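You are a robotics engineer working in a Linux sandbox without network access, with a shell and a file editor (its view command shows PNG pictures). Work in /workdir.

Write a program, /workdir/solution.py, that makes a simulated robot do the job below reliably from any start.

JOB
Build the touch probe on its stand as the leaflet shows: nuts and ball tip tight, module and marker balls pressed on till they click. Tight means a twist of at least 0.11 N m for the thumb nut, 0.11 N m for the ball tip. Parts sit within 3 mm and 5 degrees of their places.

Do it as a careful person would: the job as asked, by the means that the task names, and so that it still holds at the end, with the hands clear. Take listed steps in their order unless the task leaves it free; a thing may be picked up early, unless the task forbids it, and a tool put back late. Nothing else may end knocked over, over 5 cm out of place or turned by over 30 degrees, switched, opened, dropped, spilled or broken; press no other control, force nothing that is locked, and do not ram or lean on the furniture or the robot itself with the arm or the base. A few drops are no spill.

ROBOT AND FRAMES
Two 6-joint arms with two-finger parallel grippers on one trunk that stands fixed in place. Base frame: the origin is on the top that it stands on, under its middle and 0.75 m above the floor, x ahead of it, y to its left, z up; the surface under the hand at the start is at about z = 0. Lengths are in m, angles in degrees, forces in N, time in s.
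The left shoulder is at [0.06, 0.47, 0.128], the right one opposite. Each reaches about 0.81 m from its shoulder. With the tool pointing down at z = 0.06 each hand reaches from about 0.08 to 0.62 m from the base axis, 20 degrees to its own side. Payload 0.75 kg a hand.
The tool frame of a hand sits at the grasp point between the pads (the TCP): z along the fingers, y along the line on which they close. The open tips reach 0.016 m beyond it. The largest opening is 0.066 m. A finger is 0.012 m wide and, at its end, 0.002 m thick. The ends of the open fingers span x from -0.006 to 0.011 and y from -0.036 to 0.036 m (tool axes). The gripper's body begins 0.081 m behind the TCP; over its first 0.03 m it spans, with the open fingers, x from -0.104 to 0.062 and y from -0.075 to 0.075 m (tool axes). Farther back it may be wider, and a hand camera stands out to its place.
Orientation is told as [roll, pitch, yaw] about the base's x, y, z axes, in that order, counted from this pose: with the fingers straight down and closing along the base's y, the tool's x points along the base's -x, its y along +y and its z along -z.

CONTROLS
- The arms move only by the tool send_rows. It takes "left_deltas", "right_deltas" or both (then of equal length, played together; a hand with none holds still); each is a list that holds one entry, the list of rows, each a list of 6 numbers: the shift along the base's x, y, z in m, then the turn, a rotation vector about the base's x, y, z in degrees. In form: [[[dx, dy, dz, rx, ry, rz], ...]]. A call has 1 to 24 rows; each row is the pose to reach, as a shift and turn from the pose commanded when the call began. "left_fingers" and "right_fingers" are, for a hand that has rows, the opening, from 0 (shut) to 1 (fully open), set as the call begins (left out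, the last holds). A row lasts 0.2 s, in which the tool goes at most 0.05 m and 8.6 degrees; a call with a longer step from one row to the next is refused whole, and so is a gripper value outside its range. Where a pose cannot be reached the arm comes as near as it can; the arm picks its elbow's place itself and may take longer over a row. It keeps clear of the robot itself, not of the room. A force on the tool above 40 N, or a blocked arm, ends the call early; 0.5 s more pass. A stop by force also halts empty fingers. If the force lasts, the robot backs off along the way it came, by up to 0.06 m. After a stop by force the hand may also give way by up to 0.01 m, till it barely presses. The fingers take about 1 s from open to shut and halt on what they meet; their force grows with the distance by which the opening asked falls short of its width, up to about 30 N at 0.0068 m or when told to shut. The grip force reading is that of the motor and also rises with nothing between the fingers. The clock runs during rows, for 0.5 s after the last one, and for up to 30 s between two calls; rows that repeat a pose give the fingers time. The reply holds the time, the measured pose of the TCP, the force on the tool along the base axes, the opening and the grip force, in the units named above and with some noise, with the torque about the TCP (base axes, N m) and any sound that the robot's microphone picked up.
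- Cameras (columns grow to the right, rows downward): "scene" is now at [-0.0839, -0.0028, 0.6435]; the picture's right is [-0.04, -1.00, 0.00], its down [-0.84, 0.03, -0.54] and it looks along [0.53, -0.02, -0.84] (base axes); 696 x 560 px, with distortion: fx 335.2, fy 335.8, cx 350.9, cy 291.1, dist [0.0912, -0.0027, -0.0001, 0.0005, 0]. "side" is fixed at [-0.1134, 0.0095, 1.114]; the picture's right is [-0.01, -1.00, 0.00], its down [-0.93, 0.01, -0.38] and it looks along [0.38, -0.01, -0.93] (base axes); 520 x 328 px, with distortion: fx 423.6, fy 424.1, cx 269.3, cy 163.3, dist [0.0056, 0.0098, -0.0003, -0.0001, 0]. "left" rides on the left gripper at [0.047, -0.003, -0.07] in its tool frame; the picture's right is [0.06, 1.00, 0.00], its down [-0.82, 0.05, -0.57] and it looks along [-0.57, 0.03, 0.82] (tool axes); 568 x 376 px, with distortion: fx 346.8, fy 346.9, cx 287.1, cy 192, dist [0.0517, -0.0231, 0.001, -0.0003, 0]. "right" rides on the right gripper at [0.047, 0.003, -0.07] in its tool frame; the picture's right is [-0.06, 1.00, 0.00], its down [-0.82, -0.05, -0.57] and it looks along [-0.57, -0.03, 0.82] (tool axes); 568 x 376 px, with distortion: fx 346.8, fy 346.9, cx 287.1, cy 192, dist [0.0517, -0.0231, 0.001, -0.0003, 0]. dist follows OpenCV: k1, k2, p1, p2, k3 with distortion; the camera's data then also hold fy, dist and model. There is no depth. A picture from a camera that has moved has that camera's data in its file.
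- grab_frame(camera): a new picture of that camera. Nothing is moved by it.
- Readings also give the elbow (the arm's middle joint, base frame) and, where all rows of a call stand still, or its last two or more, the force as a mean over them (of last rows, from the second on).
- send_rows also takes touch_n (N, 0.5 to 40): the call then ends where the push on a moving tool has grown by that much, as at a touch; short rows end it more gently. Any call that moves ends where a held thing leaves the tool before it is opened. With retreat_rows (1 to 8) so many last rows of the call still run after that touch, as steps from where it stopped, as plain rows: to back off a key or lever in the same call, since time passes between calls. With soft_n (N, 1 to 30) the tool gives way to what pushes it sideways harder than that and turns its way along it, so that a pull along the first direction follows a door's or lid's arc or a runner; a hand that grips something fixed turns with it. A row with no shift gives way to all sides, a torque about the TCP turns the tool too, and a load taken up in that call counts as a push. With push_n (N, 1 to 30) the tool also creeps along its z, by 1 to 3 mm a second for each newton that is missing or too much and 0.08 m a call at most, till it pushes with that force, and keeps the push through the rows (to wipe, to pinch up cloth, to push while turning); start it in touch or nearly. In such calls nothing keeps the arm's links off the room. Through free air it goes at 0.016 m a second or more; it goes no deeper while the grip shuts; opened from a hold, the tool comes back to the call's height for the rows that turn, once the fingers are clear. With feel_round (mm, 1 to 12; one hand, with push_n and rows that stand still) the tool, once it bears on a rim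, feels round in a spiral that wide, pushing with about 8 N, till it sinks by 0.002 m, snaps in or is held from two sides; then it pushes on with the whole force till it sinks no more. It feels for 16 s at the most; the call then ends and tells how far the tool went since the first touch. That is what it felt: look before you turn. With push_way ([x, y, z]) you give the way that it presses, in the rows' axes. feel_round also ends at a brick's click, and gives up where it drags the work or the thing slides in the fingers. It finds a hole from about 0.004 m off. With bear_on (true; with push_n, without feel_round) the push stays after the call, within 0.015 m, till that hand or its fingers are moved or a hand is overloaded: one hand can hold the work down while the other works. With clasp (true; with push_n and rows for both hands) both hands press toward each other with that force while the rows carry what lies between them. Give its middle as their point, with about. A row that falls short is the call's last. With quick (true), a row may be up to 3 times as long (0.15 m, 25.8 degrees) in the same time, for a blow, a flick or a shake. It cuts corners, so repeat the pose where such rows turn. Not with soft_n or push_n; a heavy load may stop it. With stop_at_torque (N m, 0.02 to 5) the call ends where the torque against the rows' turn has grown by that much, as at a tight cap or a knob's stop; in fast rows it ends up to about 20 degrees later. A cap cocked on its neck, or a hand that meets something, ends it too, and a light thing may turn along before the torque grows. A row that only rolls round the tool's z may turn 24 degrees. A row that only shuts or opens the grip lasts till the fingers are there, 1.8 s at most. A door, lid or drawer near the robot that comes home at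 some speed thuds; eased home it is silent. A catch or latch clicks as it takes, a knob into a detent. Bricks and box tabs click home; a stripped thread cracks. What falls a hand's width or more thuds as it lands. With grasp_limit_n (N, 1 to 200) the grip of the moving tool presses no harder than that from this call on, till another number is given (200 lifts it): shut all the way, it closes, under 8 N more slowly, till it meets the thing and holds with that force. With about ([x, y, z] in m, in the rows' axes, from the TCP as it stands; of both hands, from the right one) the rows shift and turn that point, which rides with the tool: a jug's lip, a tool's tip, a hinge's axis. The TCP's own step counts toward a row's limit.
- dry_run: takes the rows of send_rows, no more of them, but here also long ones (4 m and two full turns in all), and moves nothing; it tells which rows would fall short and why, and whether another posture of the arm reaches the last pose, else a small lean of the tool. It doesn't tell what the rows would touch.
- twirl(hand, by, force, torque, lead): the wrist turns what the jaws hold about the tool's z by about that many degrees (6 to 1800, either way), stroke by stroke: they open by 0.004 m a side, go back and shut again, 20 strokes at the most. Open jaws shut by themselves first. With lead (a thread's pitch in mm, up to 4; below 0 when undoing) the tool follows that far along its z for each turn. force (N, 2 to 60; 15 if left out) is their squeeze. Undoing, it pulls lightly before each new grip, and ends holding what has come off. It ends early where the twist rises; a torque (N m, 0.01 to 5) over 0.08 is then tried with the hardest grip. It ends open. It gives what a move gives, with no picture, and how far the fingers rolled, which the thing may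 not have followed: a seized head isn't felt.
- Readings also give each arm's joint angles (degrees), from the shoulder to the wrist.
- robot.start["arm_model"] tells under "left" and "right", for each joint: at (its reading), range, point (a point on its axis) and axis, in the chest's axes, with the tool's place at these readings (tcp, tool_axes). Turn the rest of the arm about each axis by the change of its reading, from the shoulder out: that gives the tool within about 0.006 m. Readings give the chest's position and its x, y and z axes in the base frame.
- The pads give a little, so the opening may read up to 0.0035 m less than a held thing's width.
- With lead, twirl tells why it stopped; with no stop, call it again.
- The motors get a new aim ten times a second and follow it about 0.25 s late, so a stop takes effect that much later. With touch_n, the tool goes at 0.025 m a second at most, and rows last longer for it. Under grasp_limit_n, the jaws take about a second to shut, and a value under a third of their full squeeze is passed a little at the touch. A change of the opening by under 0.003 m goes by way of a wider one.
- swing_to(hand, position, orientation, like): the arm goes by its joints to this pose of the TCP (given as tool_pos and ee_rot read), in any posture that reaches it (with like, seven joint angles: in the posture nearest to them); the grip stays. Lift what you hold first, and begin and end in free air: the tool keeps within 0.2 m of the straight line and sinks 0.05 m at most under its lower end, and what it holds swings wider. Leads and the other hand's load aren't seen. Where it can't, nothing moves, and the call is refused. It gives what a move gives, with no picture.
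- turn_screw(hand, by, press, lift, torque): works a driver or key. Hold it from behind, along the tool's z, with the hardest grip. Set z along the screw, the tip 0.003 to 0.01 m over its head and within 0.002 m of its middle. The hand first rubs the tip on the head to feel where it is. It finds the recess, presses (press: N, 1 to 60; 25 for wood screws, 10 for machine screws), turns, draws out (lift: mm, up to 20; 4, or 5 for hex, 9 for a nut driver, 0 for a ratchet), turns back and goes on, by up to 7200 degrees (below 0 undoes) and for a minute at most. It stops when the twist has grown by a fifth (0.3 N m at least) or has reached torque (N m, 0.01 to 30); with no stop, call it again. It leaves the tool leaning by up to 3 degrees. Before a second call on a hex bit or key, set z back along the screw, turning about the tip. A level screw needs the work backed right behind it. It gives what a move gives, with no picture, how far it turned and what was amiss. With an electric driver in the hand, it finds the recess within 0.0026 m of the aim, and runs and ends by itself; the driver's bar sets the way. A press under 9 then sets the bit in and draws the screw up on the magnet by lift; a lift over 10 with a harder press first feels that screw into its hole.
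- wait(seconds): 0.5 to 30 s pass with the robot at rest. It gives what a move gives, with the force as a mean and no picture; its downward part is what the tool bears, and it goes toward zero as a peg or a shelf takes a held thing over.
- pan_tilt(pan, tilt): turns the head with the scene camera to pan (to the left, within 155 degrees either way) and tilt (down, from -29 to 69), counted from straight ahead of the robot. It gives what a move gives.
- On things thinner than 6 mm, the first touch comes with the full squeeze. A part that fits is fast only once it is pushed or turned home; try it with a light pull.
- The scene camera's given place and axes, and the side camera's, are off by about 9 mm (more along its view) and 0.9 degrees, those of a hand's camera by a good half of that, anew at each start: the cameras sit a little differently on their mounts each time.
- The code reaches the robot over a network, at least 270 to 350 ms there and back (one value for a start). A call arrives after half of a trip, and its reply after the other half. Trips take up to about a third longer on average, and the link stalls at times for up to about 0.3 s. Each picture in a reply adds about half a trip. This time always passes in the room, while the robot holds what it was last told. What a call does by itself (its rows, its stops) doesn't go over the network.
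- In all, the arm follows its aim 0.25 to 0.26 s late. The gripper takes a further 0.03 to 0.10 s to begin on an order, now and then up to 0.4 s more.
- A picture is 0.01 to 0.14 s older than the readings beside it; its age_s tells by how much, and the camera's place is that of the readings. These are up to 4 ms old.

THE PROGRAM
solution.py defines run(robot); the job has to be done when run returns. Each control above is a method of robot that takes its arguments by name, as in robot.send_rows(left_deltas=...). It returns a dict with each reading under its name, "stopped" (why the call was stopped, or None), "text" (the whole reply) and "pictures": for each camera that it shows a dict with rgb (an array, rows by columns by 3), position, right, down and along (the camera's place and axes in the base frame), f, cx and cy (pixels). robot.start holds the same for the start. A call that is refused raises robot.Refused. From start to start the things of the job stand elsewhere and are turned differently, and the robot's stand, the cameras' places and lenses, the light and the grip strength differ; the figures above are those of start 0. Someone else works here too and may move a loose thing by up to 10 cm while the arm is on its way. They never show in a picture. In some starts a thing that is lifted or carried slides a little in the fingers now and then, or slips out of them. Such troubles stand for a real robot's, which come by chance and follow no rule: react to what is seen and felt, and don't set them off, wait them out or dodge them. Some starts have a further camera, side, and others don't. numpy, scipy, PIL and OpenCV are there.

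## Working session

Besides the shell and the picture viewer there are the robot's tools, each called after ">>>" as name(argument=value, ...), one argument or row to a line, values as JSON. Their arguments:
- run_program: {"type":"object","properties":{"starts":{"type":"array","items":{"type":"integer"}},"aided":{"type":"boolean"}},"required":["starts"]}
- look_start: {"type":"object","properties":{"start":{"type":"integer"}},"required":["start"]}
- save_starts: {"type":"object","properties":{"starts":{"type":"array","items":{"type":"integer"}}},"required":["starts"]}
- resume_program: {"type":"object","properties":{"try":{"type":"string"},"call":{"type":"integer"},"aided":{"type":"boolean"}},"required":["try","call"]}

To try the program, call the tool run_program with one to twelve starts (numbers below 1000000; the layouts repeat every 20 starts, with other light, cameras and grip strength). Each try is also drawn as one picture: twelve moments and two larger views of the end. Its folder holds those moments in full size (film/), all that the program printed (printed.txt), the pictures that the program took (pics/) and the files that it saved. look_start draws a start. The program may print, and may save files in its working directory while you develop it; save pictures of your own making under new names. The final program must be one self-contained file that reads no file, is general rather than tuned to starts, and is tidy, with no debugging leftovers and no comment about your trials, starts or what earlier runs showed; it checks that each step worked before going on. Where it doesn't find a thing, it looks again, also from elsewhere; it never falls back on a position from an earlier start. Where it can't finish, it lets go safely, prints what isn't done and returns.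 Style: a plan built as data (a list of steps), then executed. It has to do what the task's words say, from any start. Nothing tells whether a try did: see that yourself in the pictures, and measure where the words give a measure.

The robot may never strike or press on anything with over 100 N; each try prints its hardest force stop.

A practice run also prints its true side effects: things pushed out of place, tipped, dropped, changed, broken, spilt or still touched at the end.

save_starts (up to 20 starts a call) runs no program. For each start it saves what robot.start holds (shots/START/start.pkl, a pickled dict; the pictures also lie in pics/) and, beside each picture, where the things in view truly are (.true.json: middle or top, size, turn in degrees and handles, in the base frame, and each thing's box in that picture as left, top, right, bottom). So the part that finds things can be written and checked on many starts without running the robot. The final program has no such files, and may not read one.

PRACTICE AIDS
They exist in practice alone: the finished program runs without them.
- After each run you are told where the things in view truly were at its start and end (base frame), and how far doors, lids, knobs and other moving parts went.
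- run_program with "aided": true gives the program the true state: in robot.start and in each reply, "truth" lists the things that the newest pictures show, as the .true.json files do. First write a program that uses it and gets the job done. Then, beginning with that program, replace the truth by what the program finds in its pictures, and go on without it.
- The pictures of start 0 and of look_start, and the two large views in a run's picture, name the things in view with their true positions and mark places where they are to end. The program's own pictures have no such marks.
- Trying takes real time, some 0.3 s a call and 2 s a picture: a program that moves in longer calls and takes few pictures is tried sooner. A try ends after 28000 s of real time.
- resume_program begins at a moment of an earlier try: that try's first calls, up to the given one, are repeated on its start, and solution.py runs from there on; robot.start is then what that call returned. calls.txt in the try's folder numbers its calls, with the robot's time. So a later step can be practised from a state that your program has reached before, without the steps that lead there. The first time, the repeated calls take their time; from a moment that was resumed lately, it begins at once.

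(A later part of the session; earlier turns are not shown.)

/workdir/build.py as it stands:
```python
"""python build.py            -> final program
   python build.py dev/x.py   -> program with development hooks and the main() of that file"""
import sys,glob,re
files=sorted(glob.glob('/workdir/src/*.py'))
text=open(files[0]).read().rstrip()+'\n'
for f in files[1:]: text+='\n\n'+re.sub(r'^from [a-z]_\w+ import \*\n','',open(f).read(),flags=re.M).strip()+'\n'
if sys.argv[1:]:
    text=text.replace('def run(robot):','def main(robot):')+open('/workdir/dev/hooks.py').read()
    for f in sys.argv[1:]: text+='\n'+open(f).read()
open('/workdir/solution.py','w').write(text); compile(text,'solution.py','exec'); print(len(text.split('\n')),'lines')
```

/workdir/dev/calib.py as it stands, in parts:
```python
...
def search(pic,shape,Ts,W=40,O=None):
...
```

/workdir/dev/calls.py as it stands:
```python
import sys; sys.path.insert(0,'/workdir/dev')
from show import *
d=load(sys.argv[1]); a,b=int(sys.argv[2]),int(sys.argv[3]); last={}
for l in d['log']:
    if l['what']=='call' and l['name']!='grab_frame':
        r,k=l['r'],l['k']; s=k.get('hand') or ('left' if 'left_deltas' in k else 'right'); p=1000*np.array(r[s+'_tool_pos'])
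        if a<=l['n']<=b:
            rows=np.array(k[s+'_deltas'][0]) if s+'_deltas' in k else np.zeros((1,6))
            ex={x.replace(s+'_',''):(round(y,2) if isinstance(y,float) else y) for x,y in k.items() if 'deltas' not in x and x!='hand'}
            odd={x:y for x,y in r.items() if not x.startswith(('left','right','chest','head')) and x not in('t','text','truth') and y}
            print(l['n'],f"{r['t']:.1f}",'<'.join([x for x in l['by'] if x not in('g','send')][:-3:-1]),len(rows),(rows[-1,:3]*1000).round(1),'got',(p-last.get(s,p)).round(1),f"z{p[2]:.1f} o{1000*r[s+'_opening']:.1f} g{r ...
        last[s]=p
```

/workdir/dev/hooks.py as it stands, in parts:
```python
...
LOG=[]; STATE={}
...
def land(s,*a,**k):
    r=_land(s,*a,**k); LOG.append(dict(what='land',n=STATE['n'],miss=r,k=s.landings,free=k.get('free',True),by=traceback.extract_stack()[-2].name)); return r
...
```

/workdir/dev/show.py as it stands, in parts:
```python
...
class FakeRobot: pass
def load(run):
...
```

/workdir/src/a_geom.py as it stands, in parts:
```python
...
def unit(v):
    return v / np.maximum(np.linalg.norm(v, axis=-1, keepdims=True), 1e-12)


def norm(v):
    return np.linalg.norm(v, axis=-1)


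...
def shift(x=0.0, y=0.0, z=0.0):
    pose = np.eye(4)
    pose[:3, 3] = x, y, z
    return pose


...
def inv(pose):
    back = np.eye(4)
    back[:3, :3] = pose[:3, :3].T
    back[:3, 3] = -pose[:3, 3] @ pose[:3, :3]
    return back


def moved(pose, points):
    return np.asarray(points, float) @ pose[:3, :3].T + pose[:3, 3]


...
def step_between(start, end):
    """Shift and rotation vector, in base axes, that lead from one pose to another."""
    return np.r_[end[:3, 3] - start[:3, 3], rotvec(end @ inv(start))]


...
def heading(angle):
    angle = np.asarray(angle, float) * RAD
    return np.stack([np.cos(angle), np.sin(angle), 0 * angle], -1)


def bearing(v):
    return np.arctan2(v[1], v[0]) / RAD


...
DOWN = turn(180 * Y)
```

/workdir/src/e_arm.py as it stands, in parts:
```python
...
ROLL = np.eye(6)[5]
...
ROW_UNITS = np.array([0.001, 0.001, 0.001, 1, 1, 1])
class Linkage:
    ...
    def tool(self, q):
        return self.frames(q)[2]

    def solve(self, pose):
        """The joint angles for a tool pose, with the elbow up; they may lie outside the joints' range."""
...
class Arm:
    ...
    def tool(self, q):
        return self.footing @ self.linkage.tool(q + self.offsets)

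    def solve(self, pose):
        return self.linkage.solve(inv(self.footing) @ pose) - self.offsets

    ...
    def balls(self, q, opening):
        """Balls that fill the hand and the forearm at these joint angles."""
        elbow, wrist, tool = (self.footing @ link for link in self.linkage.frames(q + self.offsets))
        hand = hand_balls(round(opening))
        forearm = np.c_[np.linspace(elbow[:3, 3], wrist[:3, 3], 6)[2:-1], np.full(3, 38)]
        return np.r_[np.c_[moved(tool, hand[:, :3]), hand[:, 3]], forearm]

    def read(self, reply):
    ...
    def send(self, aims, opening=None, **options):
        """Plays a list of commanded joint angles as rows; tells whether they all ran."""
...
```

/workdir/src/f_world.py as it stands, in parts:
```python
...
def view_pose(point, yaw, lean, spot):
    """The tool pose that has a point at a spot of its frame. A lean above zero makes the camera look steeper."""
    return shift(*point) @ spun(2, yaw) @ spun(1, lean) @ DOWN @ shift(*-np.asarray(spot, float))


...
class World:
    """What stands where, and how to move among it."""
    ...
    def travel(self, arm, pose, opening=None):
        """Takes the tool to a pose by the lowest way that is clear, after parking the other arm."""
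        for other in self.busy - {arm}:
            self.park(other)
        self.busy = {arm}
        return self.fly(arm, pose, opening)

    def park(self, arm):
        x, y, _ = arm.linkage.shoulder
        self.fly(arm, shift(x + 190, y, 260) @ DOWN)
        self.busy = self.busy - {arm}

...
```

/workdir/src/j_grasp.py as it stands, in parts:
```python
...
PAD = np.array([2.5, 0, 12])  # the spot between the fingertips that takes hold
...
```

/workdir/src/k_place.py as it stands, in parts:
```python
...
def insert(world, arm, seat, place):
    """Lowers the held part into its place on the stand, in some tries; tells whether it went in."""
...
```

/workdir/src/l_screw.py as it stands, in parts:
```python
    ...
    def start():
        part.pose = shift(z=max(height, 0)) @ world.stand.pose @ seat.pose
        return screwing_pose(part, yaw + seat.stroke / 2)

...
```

View /workdir/tmp/a.png

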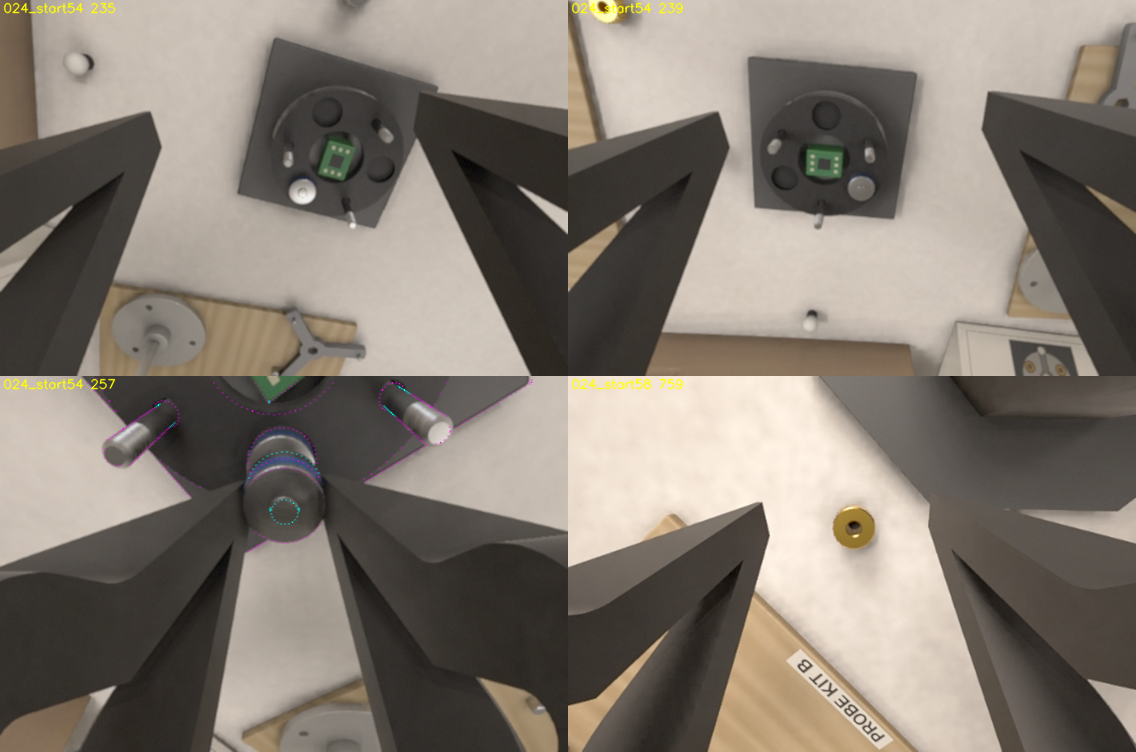

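```bash
cd /workdir && cat > tmp/t.py <<'EOF'
import sys; sys.path.insert(0,'/workdir/dev')
from show import *
d=load('024_start58')
for l in d['log']:
    if l['what']=='call' and l['n'] in (753,755,757,761): print(l['n'],[x for x in l['r']['text'].split('\n') if not x.startswith(('left','chest','head','truth'))][:14])
import collections
for run in sorted(glob.glob('/workdir/runs/024*')):
    d=load(run.split('/')[-1]); c=collections.Counter()
    for l in d['log']:
        if l['what']=='call':
            for k,v in l['r'].items():
                if not k.startswith(('left_','right_','chest','head')) and k not in ('t','text','truth','stops so far') and v: c[(k[:50],str(v)[:70])]+=1
    print(run[-7:],[(k,v) for k,v in c.items() if k[0]!='stopped'][:12])
print(d['start']['arm_model']['right'])
EOF
python tmp/t.py | cut -c1-900;  python dev/calls.py 024_start58 749 756
```

```text
753 ['t: 1586.3', 'right_tool_pos: [0.2078, -0.4841, 0.0934]', 'right_ee_rot: [3.4, 0.4, 109.2]', 'right_ft_force: [-0.4, -0.1, -2.6]', 'right_moment: [-0.01, -0.12, 0.04]', 'right_opening: 0.0661', 'right_gripper_force: 0.1', 'right_joint angles: [-3.2, -33.7, 0.0, 146.8, -1.8, 69.9, -111.8]', 'right_elbow: [-0.0529, -0.4653, 0.4111]', "right joints allow a turn about the tool's z of: [280.0, -60.0]", 'stops so far: 1', "stopped in row 22 (right hand): the arm was blocked (arm near the robot's body); the commanded pose is now the measured one"]
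755 ['t: 1590.2', 'right_tool_pos: [0.1911, -0.4607, 0.1038]', 'right_ee_rot: [-1.0, 22.1, 49.8]', 'right_ft_force: [-0.4, -0.4, 2.7]', 'right_moment: [-0.02, 0.13, -0.05]', 'right_opening: 0.0661', 'right_gripper_force: 0.0', 'right_joint angles: [21.4, -26.0, 0.0, 142.8, -11.4, 82.6, -25.3]', 'right_elbow: [-0.0122, -0.498, 0.4246]', "right hand out of reach, approached as far as the arm can: row 13 (row 13: the arm would meet the robot's body; short by 0.007 m and 0.0 degrees)", "right joints allow a turn about the tool's z of: [0.0, -150.0]", 'stops so far: 1']
757 ['t: 1592.4', 'right_tool_pos: [0.1919, -0.4598, 0.1009]', 'right_ee_rot: [-0.5, 19.8, 49.3]', 'right_ft_force: [1.8, 1.8, 0.6]', 'right_moment: [-0.08, 0.14, 0.03]', 'right_opening: 0.044', 'right_gripper_force: 0.1', 'right_joint angles: [19.7, -27.0, 0.0, 143.4, -10.2, 80.9, -26.6]', 'right_elbow: [-0.0176, -0.4969, 0.4224]', "right hand out of reach, approached as far as the arm can: row 2 (row 2: the arm would meet the robot's body; short by 0.003 m and 4.0 degrees)", "right joints allow a turn about the tool's z of: [200.0, -140.0]", 'stops so far: 1']
761 ['t: 1599.1', 'right_tool_pos: [0.1929, -0.4599, 0.0885]', 'right_ee_rot: [-1.1, 18.9, 49.2]', 'right_ft_force: [0.2, 0.9, 1.8]', 'right_moment: [-0.05, 0.18, 0.0]', 'right_opening: 0.034', 'right_gripper_force: 0.1', 'right_joint angles: [19.7, -26.2, 0.0, 145.3, -10.4, 77.2, -25.9]', 'right_elbow: [-0.0139, -0.4973, 0.4245]', "right hand out of reach, approached as far as the arm can: row 9 (row 9: the arm would meet the robot's body; short by 0.004 m and 0.0 degrees)", "right joints allow a turn about the tool's z of: [200.0, -150.0]", 'stops so far: 1']
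start40 [(("left joints allow a turn about the tool's z of", '[170.0, -170.0]'), 22), (("right joints allow a turn about the tool's z of", '[170.0, -170.0]'), 56), (("left joints allow a turn about the tool's z of", '[240.0, -100.0]'), 1), (("left joints allow a turn about the tool's z of", '[300.0, -40.0]'), 1), (("left joints allow a turn about the tool's z of", '[110.0, -240.0]'), 1), (("left joints allow a turn about the tool's z of", '[40.0, -300.0]'), 1), (("right joints allow a turn about the tool's z of", '[240.0, -100.0]'), 10), (("right joints allow a turn about the tool's z of", '[300.0, -40.0]'), 11), (("right joints allow a turn about the tool's z of", '[110.0, -240.0]'), 1), (("right joints allow a turn about the tool's z of", '[40.0, -300.0]'), 9), (("right joints allow a turn about the tool's z of", '[190.0, -150.0]'), 9), (("right joints allow a turn about the tool's z o
start43 [(("left joints allow a turn about the tool's z of", '[170.0, -170.0]'), 8), (("right joints allow a turn about the tool's z of", '[170.0, -170.0]'), 20), (("left joints allow a turn about the tool's z of", '[240.0, -100.0]'), 5), (("left joints allow a turn about the tool's z of", '[320.0, -20.0]'), 2), (("left joints allow a turn about the tool's z of", '[180.0, -170.0]'), 7), (("left joints allow a turn about the tool's z of", '[110.0, -230.0]'), 11), (("left joints allow a turn about the tool's z of", '[50.0, -290.0]'), 5), (("right joints allow a turn about the tool's z of", '[240.0, -100.0]'), 5), (("right joints allow a turn about the tool's z of", '[300.0, -40.0]'), 3), (("right joints allow a turn about the tool's z of", '[110.0, -240.0]'), 1), (("right joints allow a turn about the tool's z of", '[40.0, -300.0]'), 5), (("right joints allow a turn about the tool's z of",
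start46 [(("left joints allow a turn about the tool's z of", '[170.0, -170.0]'), 11), (("right joints allow a turn about the tool's z of", '[170.0, -170.0]'), 24), (("left joints allow a turn about the tool's z of", '[220.0, -130.0]'), 1), (("left joints allow a turn about the tool's z of", '[320.0, -20.0]'), 1), (("left joints allow a turn about the tool's z of", '[110.0, -240.0]'), 1), (("left joints allow a turn about the tool's z of", '[50.0, -290.0]'), 1), (("right joints allow a turn about the tool's z of", '[240.0, -100.0]'), 5), (("right joints allow a turn about the tool's z of", '[300.0, -40.0]'), 1), (("right joints allow a turn about the tool's z of", '[180.0, -170.0]'), 17), (("right joints allow a turn about the tool's z of", '[110.0, -230.0]'), 1), (("right joints allow a turn about the tool's z of", '[40.0, -300.0]'), 2), (("right joints allow a turn about the tool's z of
start49 [(("left joints allow a turn about the tool's z of", '[170.0, -170.0]'), 22), (("right joints allow a turn about the tool's z of", '[170.0, -170.0]'), 24), (("left joints allow a turn about the tool's z of", '[220.0, -120.0]'), 3), (("left joints allow a turn about the tool's z of", '[320.0, -20.0]'), 2), (("left joints allow a turn about the tool's z of", '[130.0, -210.0]'), 2), (("left joints allow a turn about the tool's z of", '[50.0, -290.0]'), 1), (("right joints allow a turn about the tool's z of", '[240.0, -100.0]'), 3), (("right joints allow a turn about the tool's z of", '[300.0, -40.0]'), 1), (("right joints allow a turn about the tool's z of", '[110.0, -230.0]'), 11), (("right joints allow a turn about the tool's z of", '[40.0, -300.0]'), 10), (("right joints allow a turn about the tool's z of", '[190.0, -150.0]'), 3), (("right joints allow a turn about the tool's z o
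start54 [(("left joints allow a turn about the tool's z of", '[170.0, -170.0]'), 14), (("right joints allow a turn about the tool's z of", '[170.0, -170.0]'), 55), (("left joints allow a turn about the tool's z of", '[220.0, -130.0]'), 2), (("left joints allow a turn about the tool's z of", '[320.0, -20.0]'), 2), (("left joints allow a turn about the tool's z of", '[130.0, -210.0]'), 2), (("left joints allow a turn about the tool's z of", '[50.0, -290.0]'), 1), (("right joints allow a turn about the tool's z of", '[240.0, -100.0]'), 3), (("right joints allow a turn about the tool's z of", '[300.0, -40.0]'), 1), (("right joints allow a turn about the tool's z of", '[110.0, -240.0]'), 1), (("right joints allow a turn about the tool's z of", '[40.0, -300.0]'), 2), (("right joints allow a turn about the tool's z of", '[190.0, -150.0]'), 2), (("right joints allow a turn about the tool's z of"
start58 [(("left joints allow a turn about the tool's z of", '[170.0, -170.0]'), 23), (("right joints allow a turn about the tool's z of", '[170.0, -170.0]'), 19), (("left joints allow a turn about the tool's z of", '[210.0, -130.0]'), 2), (("left joints allow a turn about the tool's z of", '[320.0, -30.0]'), 2), (("left joints allow a turn about the tool's z of", '[130.0, -220.0]'), 1), (("left joints allow a turn about the tool's z of", '[50.0, -290.0]'), 1), (("right joints allow a turn about the tool's z of", '[240.0, -100.0]'), 3), (("right joints allow a turn about the tool's z of", '[300.0, -40.0]'), 9), (("right joints allow a turn about the tool's z of", '[100.0, -240.0]'), 3), (("right joints allow a turn about the tool's z of", '[40.0, -300.0]'), 1), (("right joints allow a turn about the tool's z of", '[190.0, -150.0]'), 1), (("right joints allow a turn about the tool's z of"
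{'at': [39.99, 4.52, 0.0, 85.9, 0.09, 90.38, 39.69], 'range': [[-175.0, 175.0], [-104.0, 70.0], [0.0, 0.0], [2.0, 178.0], [-175.0, 175.0], [-105.0, 126.0], [-175.0, 175.0]], 'point': [[0.06, -0.47, -0.048], [0.06, -0.47, 0.0], [0.06, -0.47, 0.0], [0.1236, -0.4166, 0.2944], [0.2768, -0.2881, 0.2929], [0.3534, -0.2238, 0.2922], [0.3522, -0.2247, 0.1875]], 'axis': [[0.0, 0.0, 1.0], [-0.6427, 0.7661, 0.0], [0.0, 0.0, 0.0], [-0.6427, 0.7661, 0.0], [0.7661, 0.6427, -0.0073], [-0.6427, 0.7661, 0.0016], [-0.0117, -0.0078, -0.9999]], 'slides': [False, False, False, False, False, False, False], 'tcp': [0.3512, -0.2254, 0.0925], 'tool_axes': [[-0.9999, -0.0044, 0.011], [-0.0045, 1.0, -0.0077], [-0.0109, -0.0078, -0.9999]]}
749 1576.2 screw<build_in 5 [-0.1  0.1 -0.2] got [-0.5  0.9 -0.2] z98.4 o28.9 g0 F [0.8, 1.1, 0.3] {'fingers': 0.44} 
750 1577.5 set_fingers<let_go 2 [0. 0. 0.] got [ 0.  -0.1  0.1] z98.5 o28.9 g0 F [0.3, 0.4, 0.0] {'fingers': 0.44} 
751 1579.7 move<back_off 7 [-0.9 -1.  47.9] got [ 0.2 -0.6 38.7] z137.2 o28.9 g0 F [-0.1, 0.5, -3.5]  
753 1586.3 move<fly 22 [-107.4 -457.9  -81.2] got [-109.  -456.4  -43.8] z93.4 o66.1 g0 F [-0.4, -0.1, -2.6] {'fingers': 1.0} {'stopped': "stopped in row 22 (right hand): the arm was blocked (arm near the robot's body); the commanded pose is now the measured one", 'stops so far': 1, 'stopped in row 22 (right hand)': "the arm was blocked (arm near the robot's body); the commanded pose is now the measured one"}
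755 1590.2 move<fly 14 [-19.   22.9 -11.3] got [-16.7  23.4  10.4] z103.8 o66.1 g0 F [-0.4, -0.4, 2.7] {'fingers': 1.0} {'stops so far': 1}
```

```bash
cd /workdir && cat > dev/m_x.py <<'EOF'
def main(robot):
    w=World(robot)
    for a in w.arms: w.park(a)
    a=w.arms[1]; S=a.linkage.shoulder*[1,1,0]
    def dry(poses,tag):
        st=a.linkage.tool(a.aim)
        try: r=robot.dry_run(right_deltas=[[(step_between(st,p)*ROW_UNITS).tolist() for p in poses]])
        except robot.Refused as e: r=dict(text='refused '+str(e))
        LOG.append(dict(what='dry',n=STATE['n'],poses=poses,text=r['text'],tag=tag)); return r
    for c,az,far,near in ((S,0,300,90),(S,45,300,90),(S,90,300,90),(0*S,-20,240,40),(0*S,-70,200,40)):
        for z in (10,70):
            for lean in (0,20,40,-20):
                for half in (-165,15):
                    P=[view_pose(c+r*heading(az)+z*Z,bearing(c+150*heading(az)-S)+yaw,lean,PAD) for yaw in range(half,half+180,30) for r in (far,near,far)]
                    r=dry(P,(az,z,lean))
    print(r['text'][:1500]); print([k for k in r])
    pose=view_pose(np.array([330,-150,90.]),60,0,PAD)
    w.travel(a,pose)
    for k in range(4): print('land',a.land(pose))
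    def go():
        t=a.linkage.tool(a.aim)
        r=robot.swing_to(hand='right',position=(t[:3,3]/1000).tolist(),orientation=Rotation.from_matrix((t@inv(DOWN))[:3,:3]).as_euler('xyz',degrees=True).tolist(),like=a.reply['right_joint angles'])
        a.read(r); print('swing',a.aim-a.q,r['t'],r['text'].split('\n')[-2:])
    for k in range(2):
        print(a.aim-a.q,a.reply['t'])
        if k: a.aim=a.aim+np.array([1,-1,1,1,1,1.]); 
        go()
        for k in range(3): s=a.sag; print('land',a.land(pose)); a.sag=s
    a.send([a.aim+60*ROLL]); print(a.aim-a.q)
EOF
python build.py dev/m_x.py
```

```text
1777 lines
```

>>> run_program(
  starts=[0],
  aided=true,
)

```text
start 0: the program ran to its end; ended at 68 s after 96 calls; force stops 0; side effects: none; picture: runs/025_start0/film.png
truly, at the start (base frame, m): sensor ring middle [0.361, 0.393, 0.014], turned 42.0 degrees; load cell middle [0.157, -0.05, 0.007], turned 175.0 degrees; load cell middle [0.304, -0.153, 0.007], turned -30.0 degrees; load cell middle [0.232, -0.383, 0.015], turned -109.0 degrees; tool plate middle [0.385, 0.216, 0.054], turned 26.0 degrees; spring bush middle [0.153, -0.199, 0.005], turned -177.0 degrees; spring bush middle [0.23, -0.341, 0.013], turned 76.0 degrees; spring bush middle [0.432, -0.162, 0.005], turned -141.0 degrees; probe stem middle [0.411, -0.445, 0.036], turned 119.0 degrees; marker star middle [0.191, 0.218, 0.015], turned 157.0 degrees; amplifier module middle [0.245, 0.436, 0.02], turned -174.0 degrees; thumb nut middle [0.441, -0.107, 0.008], turned 146.0 degrees; thumb nut middle [0.436, -0.225, 0.016], turned 170.0 degrees; thumb nut middle [0.262, -0.125, 0.008], turned 28.0 degrees; ball tip middle [0.261, -0.456, 0.032], turned 66.0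 degrees; marker ball middle [0.199, -0.25, 0.02], turned 104.0 degrees
truly, at the end (base frame, m): sensor ring middle [0.361, 0.393, 0.014], turned 42.0 degrees; load cell middle [0.157, -0.05, 0.007], turned 175.0 degrees; load cell middle [0.304, -0.153, 0.007], turned -30.0 degrees; load cell middle [0.232, -0.383, 0.015], turned -109.0 degrees; tool plate middle [0.385, 0.216, 0.054], turned 26.0 degrees; spring bush middle [0.153, -0.199, 0.005], turned -177.0 degrees; spring bush middle [0.23, -0.341, 0.013], turned 76.0 degrees; spring bush middle [0.432, -0.162, 0.005], turned -141.0 degrees; probe stem middle [0.411, -0.445, 0.036], turned 119.0 degrees; marker star middle [0.191, 0.218, 0.015], turned 157.0 degrees; amplifier module middle [0.245, 0.436, 0.02], turned -174.0 degrees; thumb nut middle [0.441, -0.107, 0.008], turned 146.0 degrees; thumb nut middle [0.436, -0.225, 0.016], turned 170.0 degrees; thumb nut middle [0.262, -0.125, 0.008], turned 28.0 degrees; ball tip middle [0.261, -0.456, 0.032], turned 66.0 degrees; marker ball middle [0.199, -0.25, 0.02], turned 104.0 degrees
right hand would fall short: row 5, 8, 10, 11, 12, 13, 14, 15, 16, 17, 18 (row 5: the arm would meet the robot's body; short by 0.023 m and 0.0 degrees; another posture of the arm reaches the last pose)
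['stopped', 'text', 'right hand would fall short', 'truth', 'pictures']
land [-0.77 -1.86 -1.2 ]
land [ 1.2  -0.09  0.2 ]
land [-0.31  0.94 -0.1 ]
land [-0.31  0.44  0.  ]
[ 0.12  0.05  0.57 -0.47 -0.96  0.16] 47.0
swing [ 0.11 -0.37  0.16 -0.2  -0.39  0.07] 48.0 ['chest axes: [[1.0, 0.0, 0.0], [0.0, 1.0, 0.0], [0.0, 0.0, 1.0]]', 'head pan, tilt: [-2.2, 57.6]']
land [-0.48 -0.61 -4.5 ]
land [-0.33 -0.74 -5.  ]
land [-0.18 -0.61 -5.2 ]
[-0.01 -0.07 -0.3  -0.04  0.17 -0.15] 56.6
swing [ 0.09 -1.11  0.13  0.18  0.04  0.3 ] 57.6 ['chest axes: [[1.0, 0.0, 0.0], [0.0, 1.0, 0.0], [0.0, 0.0, 1.0]]', 'head pan, tilt: [-2.2, 57.6]']
land [ 1.11  0.67 -4.9 ]
land [ 0.28 -1.28 -5.2 ]
land [-0.07 -0.64 -3.6 ]
[ 0.05 -0.18 -0.39 -0.07  0.15  0.52]
real 116 calls 116
```

```bash
cd /workdir && cat > tmp/t.py <<'EOF'
import sys,re; sys.path.insert(0,'/workdir/dev')
from show import *
d=pickle.load(open('runs/025_start0/data.pkl','rb'))
for l in d['log']:
    if l['what']=='dry' and l['tag'][0] in (0,-20) : print(l['tag'],l['text'][29:150].replace("the arm would meet the robot's",'').replace('another posture of the arm',''))
EOF
python tmp/t.py
```

```text
(0, 10, 0) row 2, 3, 5, 6, 8, 9, 11, 12, 14, 15, 17, 18 (row 2:  body; short by 0.059 m and 0.0 degree
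(0, 10, 0) row 2, 3, 5, 6, 8, 9, 11, 12, 14, 15, 17, 18 (row 2:  body; short by 0.057 m and 0.0 degree
(0, 10, 20) row 2, 3, 5, 6, 8, 9, 11, 12, 14, 15, 17 (row 2:  body; short by 0.161 m and 0.0 degrees; a
(0, 10, 20) row 2, 5, 6, 8, 9, 11, 12, 14, 15, 17, 18 (row 2:  body; short by 0.034 m and 0.0 degrees; 
(0, 10, 40) row 2, 3, 5, 6, 8, 9, 11, 12, 14, 15, 17 (row 2:  body; short by 0.194 m and 0.0 degrees; a
(0, 10, 40) row 2, 5, 6, 8, 9, 11, 12, 14, 15, 17, 18 (row 2:  body; short by 0.028 m and 0.0 degrees; 
(0, 10, -20) row 2, 5, 6, 8, 9, 11, 12, 14, 15, 17, 18 (row 2:  body; short by 0.035 m and 0.0 degrees; 
(0, 10, -20) row 2, 3, 5, 6, 8, 9, 11, 12, 14, 15, 17 (row 2:  body; short by 0.109 m and 0.0 degrees; a
(0, 70, 0) row 2, 5, 6, 8, 9, 11, 12, 14, 15, 17 (row 2:  body; short by 0.038 m and 0.0 degrees; anot
(0, 70, 0) row 2, 5, 6, 8, 9, 11, 12, 14, 15, 17 (row 2:  body; short by 0.039 m and 0.0 degrees; anot
(0, 70, 20) row 2, 3, 5, 6, 8, 9, 11, 12, 14, 15, 17 (row 2:  body; short by 0.071 m and 0.0 degrees; a
(0, 70, 20) row 2, 5, 6, 8, 9, 11, 12, 14, 15, 17, 18 (row 2:  body; short by 0.037 m and 0.0 degrees; 
(0, 70, 40) row 2, 3, 5, 6, 8, 9, 11, 12, 14, 15, 17 (row 2:  body; short by 0.14 m and 0.0 degrees; an
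(0, 70, 40) row 2, 5, 6, 8, 9, 11, 12, 14, 15, 17, 18 (row 2:  body; short by 0.038 m and 0.0 degrees; 
(0, 70, -20) row 2, 5, 6, 8, 9, 11, 12, 14, 15, 17, 18 (row 2:  body; short by 0.035 m and 0.0 degrees; 
(0, 70, -20) row 2, 5, 6, 8, 9, 11, 12, 14, 15, 17 (row 2:  body; short by 0.044 m and 0.0 degrees; anot
(-20, 10, 0) row 2, 3, 5, 6, 8, 11, 14, 15, 17, 18 (row 2:  body; short by 0.065 m and 0.0 degrees; anot
(-20, 10, 0) row 2, 3, 5, 6, 8, 9, 10, 11, 12, 13, 14, 15, 16, 17, 18 (row 2:  body; short by 0.067 m an
(-20, 10, 20) row 2, 3, 5, 8, 11, 14, 17, 18 (row 2:  body; short by 0.058 m and 0.0 degrees; another pos
(-20, 10, 20) row 2, 3, 5, 6, 8, 9, 10, 11, 12, 13, 14, 15, 16, 17, 18 (row 2:  body; short by 0.078 m an
(-20, 10, 40) row 2, 3, 5, 8, 11, 14, 15, 17, 18 (row 2:  body; short by 0.048 m and 0.0 degrees; another
(-20, 10, 40) row 2, 3, 5, 6, 8, 9, 10, 11, 12, 13, 14, 15, 16, 17, 18 (row 2:  body; short by 0.083 m an
(-20, 10, -20) row 2, 3, 5, 6, 8, 9, 11, 12, 14, 15, 17, 18 (row 2:  body; short by 0.076 m and 0.0 degree
(-20, 10, -20) row 2, 3, 5, 8, 10, 11, 12, 13, 14, 15, 16, 17, 18 (row 2:  body; short by 0.056 m and 0.0 
(-20, 70, 0) row 2, 5, 8, 11, 14, 17 (row 2:  body; short by 0.036 m and 0.0 degrees; another posture of
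(-20, 70, 0) row 2, 5, 8, 9, 10, 11, 12, 13, 14, 15, 16, 17, 18 (row 2:  body; short by 0.034 m and 0.0 
(-20, 70, 20) row 2, 5, 14, 17 (row 2:  body; short by 0.03 m and 0.0 degrees; 
(-20, 70, 20) row 2, 5, 6, 8, 9, 10, 11, 12, 13, 14, 15, 16, 17, 18 (row 2:  body; short by 0.042 m and 0
(-20, 70, 40) row 2, 5, 14, 17 (row 2:  body; short by 0.027 m and 0.0 degrees; another posture of the ar
(-20, 70, 40) row 2, 5, 6, 8, 9, 10, 11, 12, 13, 14, 15, 16, 17, 18 (row 2:  body; short by 0.053 m and 0
(-20, 70, -20) row 2, 5, 8, 11, 14, 17 (row 2:  body; short by 0.045 m and 0.0 degrees; another posture of
(-20, 70, -20) row 2, 5, 8, 10, 11, 12, 13, 14, 15, 16, 17, 18 (row 2:  body; short by 0.029 m and 0.0 deg
```

```bash
cd /workdir && cat > tmp/t.py <<'EOF'
import sys,re; sys.path.insert(0,'/workdir/dev')
from show import *
d=load('025_start0'); w=d['w']; a=w.arms[1]; S=a.linkage.shoulder
for l in d['log']:
    if l['what']=='dry':
        m=re.search(r'\(row (\d+): (.*?); short by ([\d.]+)',l['text'])
        if not m: continue
        i=int(m[1])-1; p=l['poses'][i]; u=unit(l['poses'][i-1][:3,3]-p[:3,3]); p=shift(*(u*1000*float(m[3])))@p
        if l['tag'][0]==45 or i%3!=1: continue
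        q=a.solve(p); b=a.balls(q,66); n=len(b)
        c=S if l['tag'][0]>=0 else 0*S
        groups=dict(tip=b[[0,3,30,33]],rail=b[60:74],cam=b[74:76],dummy=b[76:79],wrist=b[79:82])
        s=''
        for k,g in groups.items():
            r=norm(g[:,:2]-c[:2])-g[:,3]; j=r.argmin(); s+=f' {k} {r[j]:.0f}@{g[j,2]:.0f}'
        print(l['tag'],i,q[[1,2,4]].round(),s)
EOF
python tmp/t.py
```

```text
(0, 10, 0) 1 [-104.  147.   47.]  tip 140@8 rail 118@119 cam 171@114 dummy 43@136 wrist 113@152
(0, 10, 0) 1 [-103.  146.   47.]  tip 136@8 rail 122@119 cam 84@96 dummy 178@142 wrist 115@187
(0, 10, 20) 1 [-93. 142.  24.]  tip 241@7 rail 180@109 cam 236@119 dummy 109@99 wrist 146@208
(0, 10, 20) 1 [-90. 139.  61.]  tip 113@10 rail 137@114 cam 91@107 dummy 197@116 wrist 140@143
(0, 10, 40) 1 [-88. 149.  19.]  tip 275@6 rail 181@87 cam 234@111 dummy 121@51 wrist 121@171
(0, 10, 40) 1 [-73. 130.  73.]  tip 108@11 rail 165@96 cam 118@106 dummy 221@77 wrist 175@117
(0, 10, -20) 1 [-91. 139.  61.]  tip 116@9 rail 133@116 cam 178@75 dummy 64@158 wrist 136@144
(0, 10, -20) 1 [-105.  150.   27.]  tip 188@6 rail 135@111 cam 111@75 dummy 183@152 wrist 98@210
(0, 70, 0) 1 [-120.  142.   68.]  tip 119@68 rail 98@179 cam 150@174 dummy 22@196 wrist 92@212
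(0, 70, 0) 1 [-118.  141.   67.]  tip 118@68 rail 104@179 cam 66@156 dummy 160@202 wrist 97@212
(0, 70, 20) 1 [-129.  148.   54.]  tip 152@67 rail 93@169 cam 146@179 dummy 23@159 wrist 57@268
(0, 70, 20) 1 [-100.  132.   77.]  tip 116@70 rail 140@174 cam 94@167 dummy 200@176 wrist 143@203
(0, 70, 40) 1 [-119.  152.   31.]  tip 221@66 rail 129@147 cam 180@171 dummy 68@111 wrist 69@231
(0, 70, 40) 1 [-82. 124.  88.]  tip 117@71 rail 174@156 cam 128@166 dummy 231@137 wrist 185@177
(0, 70, -20) 1 [-102.  133.   78.]  tip 116@69 rail 133@176 cam 178@135 dummy 64@218 wrist 136@204
(0, 70, -20) 1 [-137.  150.   60.]  tip 124@66 rail 72@171 cam 47@135 dummy 118@212 wrist 35@270
(90, 10, 0) 1 [-105.  147.   48.]  tip 138@8 rail 117@119 cam 169@114 dummy 41@136 wrist 111@152
(90, 10, 0) 1 [-103.  146.   47.]  tip 139@8 rail 124@119 cam 87@96 dummy 181@142 wrist 118@187
(90, 10, 20) 1 [-95. 143.  24.]  tip 234@7 rail 174@109 cam 229@119 dummy 102@99 wrist 139@208
(90, 10, 20) 1 [-90. 139.  61.]  tip 114@10 rail 138@114 cam 92@107 dummy 198@116 wrist 141@143
(90, 10, 40) 1 [-91. 152.  20.]  tip 259@6 rail 166@87 cam 218@111 dummy 105@51 wrist 105@171
(90, 10, -20) 1 [-91. 139.  61.]  tip 117@9 rail 134@116 cam 179@75 dummy 65@158 wrist 137@144
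(90, 10, -20) 1 [-106.  151.   28.]  tip 182@6 rail 129@111 cam 105@75 dummy 177@152 wrist 93@210
(90, 70, 0) 1 [-119.  142.   68.]  tip 121@68 rail 100@179 cam 152@174 dummy 24@196 wrist 94@212
(90, 70, 0) 1 [-118.  141.   67.]  tip 119@68 rail 105@179 cam 67@156 dummy 161@202 wrist 98@212
(90, 70, 20) 1 [-128.  148.   53.]  tip 155@67 rail 96@169 cam 149@179 dummy 26@159 wrist 60@268
(90, 70, 20) 1 [-100.  132.   77.]  tip 117@70 rail 141@174 cam 95@167 dummy 201@176 wrist 144@203
(90, 70, 40) 1 [-114.  150.   27.]  tip 238@66 rail 145@147 cam 197@171 dummy 85@111 wrist 85@231
(90, 70, -20) 1 [-101.  133.   78.]  tip 118@69 rail 135@176 cam 180@135 dummy 66@218 wrist 138@204
(90, 70, -20) 1 [-136.  150.   59.]  tip 128@66 rail 76@171 cam 51@135 dummy 122@212 wrist 39@270
(-20, 10, 0) 1 [-55.  86.  59.]  tip 71@8 rail 36@119 cam 77@96 dummy 115@142 wrist 72@187
(-20, 10, 0) 1 [-54.  85.  59.]  tip 74@8 rail 35@119 cam 114@114 dummy 77@136 wrist 72@152
(-20, 10, 20) 1 [-64. 104.  30.]  tip 64@10 rail 63@114 cam 74@107 dummy 141@116 wrist 94@143
(-20, 10, 20) 1 [-41.  64.  86.]  tip 85@7 rail 32@109 cam 106@107 dummy 97@116 wrist 74@143
(-20, 10, 40) 1 [-67. 119.   7.]  tip 54@11 rail 88@96 cam 79@106 dummy 160@77 wrist 118@117
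(-20, 10, 40) 1 [-24.  40. 114.]  tip 91@6 rail 39@96 cam 97@106 dummy 115@77 wrist 86@117
(-20, 10, -20) 1 [-42.  66.  86.]  tip 83@6 rail 30@111 cam 90@75 dummy 98@152 wrist 72@144
(-20, 10, -20) 1 [-63. 103.  31.]  tip 63@9 rail 57@116 cam 123@75 dummy 57@158 wrist 88@144
(-20, 70, 0) 1 [-58.  79.  69.]  tip 43@68 rail 12@179 cam 52@156 dummy 89@202 wrist 43@212
(-20, 70, 0) 1 [-57.  77.  70.]  tip 42@68 rail 6@179 cam 82@174 dummy 51@202 wrist 39@212
(-20, 70, 20) 1 [-69.  98.  41.]  tip 36@70 rail 46@174 cam 46@167 dummy 119@176 wrist 68@203
(-20, 70, 20) 1 [-43.  56.  97.]  tip 50@67 rail -1@174 cam 70@167 dummy 77@176 wrist 43@203
(-20, 70, 40) 1 [-75. 115.  11.]  tip 34@71 rail 78@156 cam 58@166 dummy 144@137 wrist 101@177
(-20, 70, 40) 1 [-25.  30. 125.]  tip 62@66 rail 22@156 cam 68@166 dummy 102@137 wrist 67@177
(-20, 70, -20) 1 [-44.  58.  96.]  tip 52@66 rail 3@176 cam 68@135 dummy 67@212 wrist 44@204
(-20, 70, -20) 1 [-68.  97.  42.]  tip 36@69 rail 41@176 cam 100@135 dummy 33@218 wrist 63@204
(-70, 10, 0) 1 [-61.  96.  55.]  tip 80@8 rail 61@119 cam 16@96 dummy 113@142 wrist 49@222
(-70, 10, 0) 1 [-67. 106.  51.]  tip 126@8 rail 103@119 cam 150@114 dummy 19@136 wrist 92@152
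(-70, 10, 20) 1 [-65. 107.  29.]  tip 53@10 rail 67@114 cam 17@107 dummy 124@116 wrist 67@143
(-70, 10, 20) 1 [-63. 102.  70.]  tip 180@7 rail 120@109 cam 167@119 dummy 35@99 wrist 73@208
(-70, 10, -20) 1 [-55.  90.  75.]  tip 123@6 rail 68@111 cam 33@75 dummy 109@152 wrist 21@210
(-70, 10, -20) 1 [-68. 111.  29.]  tip 73@9 rail 84@116 cam 126@75 dummy 12@158 wrist 84@144
(-70, 70, 0) 1 [-62.  85.  67.]  tip 57@68 rail 34@179 cam -11@156 dummy 86@202 wrist 22@212
(-70, 70, 0) 1 [-70.  97.  63.]  tip 107@68 rail 83@179 cam 130@174 dummy -1@196 wrist 72@212
(-70, 70, 20) 7 [-66.  94.  61.]  tip 40@70 rail 56@174 cam 44@167 dummy 125@176 wrist 73@203
(-70, 70, 20) 1 [-66.  94.  82.]  tip 162@67 rail 102@169 cam 149@179 dummy 17@159 wrist 55@268
(-70, 70, 40) 4 [-71. 109.  41.]  tip 37@71 rail 91@156 cam 44@166 dummy 147@137 wrist 101@177
(-70, 70, 40) 1 [-58.  90.  98.]  tip 197@66 rail 105@147 cam 146@171 dummy 28@111 wrist 27@231
(-70, 70, -20) 1 [-56.  78.  88.]  tip 95@66 rail 39@171 cam 4@135 dummy 80@212 wrist -8@270
(-70, 70, -20) 4 [-71. 100.  49.]  tip 52@69 rail 69@176 cam 114@135 dummy 4@218 wrist 72@204
```

```bash
cd /workdir && cat > tmp/t.py <<'EOF'
import sys,re; sys.path.insert(0,'/workdir/dev')
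from show import *
d=load('025_start0'); w=d['w']; a=w.arms[1]; S=a.linkage.shoulder; P=[]
for l in d['log']:
    if l['what']=='dry':
        m=re.search(r'\(row (\d+): (.*?); short by ([\d.]+)',l['text'])
        if not m: continue
        i=int(m[1])-1; p=l['poses'][i]; u=unit(l['poses'][i-1][:3,3]-p[:3,3]); p=shift(*(u*1000*float(m[3])))@p
        if l['tag'][0]>=0 and i==1: P.append(p)
def gaps(v):
    B=v[1:].reshape(-1,3); c=np.c_[B[:,0],0*B[:,0],B[:,1]]
    o=[]
    for p in P:
        x=moved(p,c); o.append(np.hypot(norm(x[:,:2]-S[:2]),np.maximum(x[:,2]-v[0],0))-B[:,2])
    return np.array(o)
rng=np.random.default_rng(0); R=[]
for k in range(40):
    v0=np.r_[60,0,0,118, -80,-110,135, 50,-75,120, 0,-90,150]+rng.normal(0,12,13)
    r=least_squares(lambda v:np.r_[gaps(v).min(1),0.02*(v-v0)],v0,loss='soft_l1',f_scale=3); R.append((r.cost,r.x))
R.sort(key=lambda x:x[0])
for c,x in R[:3]: print(round(c),x.round(),gaps(x).min(1).std().round(1),np.abs(gaps(x).min(1)).max().round(1),np.bincount(gaps(x).argmin(1)))
import json
m=[]
for f in glob.glob('shots/*/pics/000_scene.true.json'):
    for t in json.load(open(f))['things']:
        c=1000*np.array(t['centre']); m.append((round(np.hypot(c[0]-60,abs(c[1])-470)),t['name'].split()[-1],f.split('/')[1]))
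print(sorted(m)[:14])
EOF
python tmp/t.py
```

```text
158 [  98.    3.    3.  128. -180. -184.   73.  160. -106.   52.   -8. -136.  149.] 3.2 9.8 [23  9  6  8]
161 [ 102.    2.    6.  126. -187. -192.   73.  103. -125.   72.  -31. -141.  130.] 3.2 10.6 [23  7  8  8]
162 [ 111.    2.    6.  126. -181. -199.   73.  104. -131.   70.  -66. -140.   97.] 3.2 10.6 [23  7  8  8]
[(135, 'cell', '5'), (138, 'nut', '18'), (143, 'tip', '19'), (147, 'stem', '1'), (148, 'bush', '13'), (154, 'tip', '11'), (156, 'bush', '1'), (157, 'module', '13'), (162, 'nut', '17'), (163, 'nut', '19'), (164, 'cell', '7'), (168, 'plate', '16'), (168, 'ring', '8'), (172, 'stem', '12')]
```

```bash
cd /workdir && cat > tmp/t.py <<'EOF'
import sys,re; sys.path.insert(0,'/workdir/dev')
from show import *
o=[]
for run in sorted(glob.glob('/workdir/runs/0[12][0134]_*')):
    try: d=pickle.load(open(run+'/data.pkl','rb'))
    except Exception: continue
    if run[-11:-8] in('020','021','023'): continue
    r=FakeRobot(); r.start=dict(d['start']); r.start['pictures']=pickle.load(open('/workdir/shots/0/start.pkl','rb'))['pictures']; w=World(r)
    for a,s in zip(w.arms,d['world']['arms']):
        a.offsets,a.footing=s['offsets'],s['footing']
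        S=a.linkage.shoulder; p=view_pose(np.array([S[0]+135,S[1],10]),0,-20,PAD); q=a.solve(p)
        o.append(norm((moved(a.linkage.tool(q),PAD)-S)[:2])-135)
print(np.round(o),np.std(o),q)
EOF
python tmp/t.py
```

```text
[  9.   5.  -6.   3.  -4.  -2.   2.   0.  -0.  -6.  -8.   4.   3.  -3.  -3. -10.   3.   2.   7.   4.   5.   4.  -1.   1.   4.   1.   8.   4.   7.   2.  -3.  -6.   3.   2.   8.   4.   6.   2.  -4.  -7.   4.   2.   9.
   4.   5.   3.  -1.   1.   7.   2.  -2.  -7.] 4.534431309550814 [   0.95 -128.73  160.25   -1.88   40.42    2.27]
```

```bash
cd /workdir && cat > dev/slips.py <<'EOF'
import sys,re,glob,pickle
for run in sorted(sum([glob.glob('/workdir/runs/'+a+'*') for a in sys.argv[1:]],[])):
    d=pickle.load(open(run+'/data.pkl','rb')); kind=''; n=0; ev=[]; t=t0=0
    for l in d['log']:
        if l['what']=='note':
            x=l['text']
            if '====' in x: kind=x.split()[-1]
            if x.startswith('pick_up True'): n+=1; t0=t; first=True
            if x.startswith('sight_load') and first:
                first=False; v=[float(s) for s in re.findall(r'-?\d+\.?\d*(?:e[-+]\d+)?',x)]
                if len(v)>=7 and (abs(v[3])>2 or abs(v[1])>2 or abs(v[5])>3 or v[0]<.4): ev.append(f"{l['n']} {kind} fit{v[0]} x{v[1]:.0f} z{v[3]:.0f} r{v[5]:.0f}")
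        if l['what']=='call':
            t=l['r'].get('t',t)
            if l['r']['stopped'] and 'screw' not in l['by'] and 'tighten' not in l['by']: ev.append(f"{l['n']} {kind} {'OUT' if 'left the tool' in l['r']['stopped'] else l['r']['stopped'][25:60]} {[b for b in l['by'] if b not in('g','send')][-1]}")
    print(run[-11:],n,'carries:','; '.join(ev))
EOF
python dev/slips.py 011 013 014 024
```

```text
011_start20 9 carries: 143 ring OUT move; 211 cell fit0.65 x1 z0 r6; 237 cell fit0.58 x1 z1 r6
011_start23 9 carries: 180 ring fit0.79 x1 z-2 r-5; 212 cell fit0.7 x0 z-1 r-5; 275 cell and): the force on the tool passed  move; 276 cell fit0.72 x1 z0 r3; 278 cell and): the force on the tool passed  line_up; 281 cell and): the force on the tool passed  line_up; 283 cell and): the force on the tool passed  glide; 286 cell and): the force on the tool passed  line_up; 290 cell and): the force on the tool passed  glide; 293 cell and): the force on the tool passed  line_up; 297 cell and): the force on the tool passed  glide; 299 cell and): the force on the tool passed  line_up; 302 cell and): the force on the tool passed  line_up; 304 cell hand): the force on the tool passed glide; 307 cell and): the force on the tool passed  line_up; 311 cell and): the force on the tool passed  glide; 314 cell and): the force on the tool passed  line_up; 318 cell and): the force on the tool passed  glide; 320 cell and): the force on the tool passed  line_up; 323 cell and): the force on the tool passed  line_up; 325 cell hand): the force on the tool passed glide; 478 bush fit0.66 x-1 z-1 r-9
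011_start26 0 carries: 
011_start29 9 carries: 479 bush fit0.72 x0 z-1 r-4
013_start20 0 carries: 
013_start23 0 carries: 
013_start34 0 carries: 
013_start38 0 carries: 
014_start20 10 carries: 461 nut fit0.59 x1 z2 r7
014_start23 4 carries: 269 cell fit0.68 x-2 z0 r-11
014_start34 10 carries: 398 plate fit0.45 x1 z3 r-0; 531 nut fit0.64 x1 z2 r10
014_start38 4 carries: 142 module nd): the force on the tool passed i press
024_start40 16 carries: 207 cell fit0.5 x1 z0 r10; 963 star fit0.45 x-0 z-2 r-5
024_start43 6 carries: 243 plate OUT land
024_start46 15 carries: 
024_start49 20 carries: 948 star OUT move; 988 tip OUT move
024_start54 10 carries: 233 cell OUT land; 406 cell OUT move; 429 cell fit0.57 x3 z-1 r20
024_start58 14 carries: 273 module OUT land; 519 bush fit0.72 x-2 z-0 r-12; 753 nut hand): the arm was blocked (arm nea move; 835 nut and): the arm was blocked (arm near land
```

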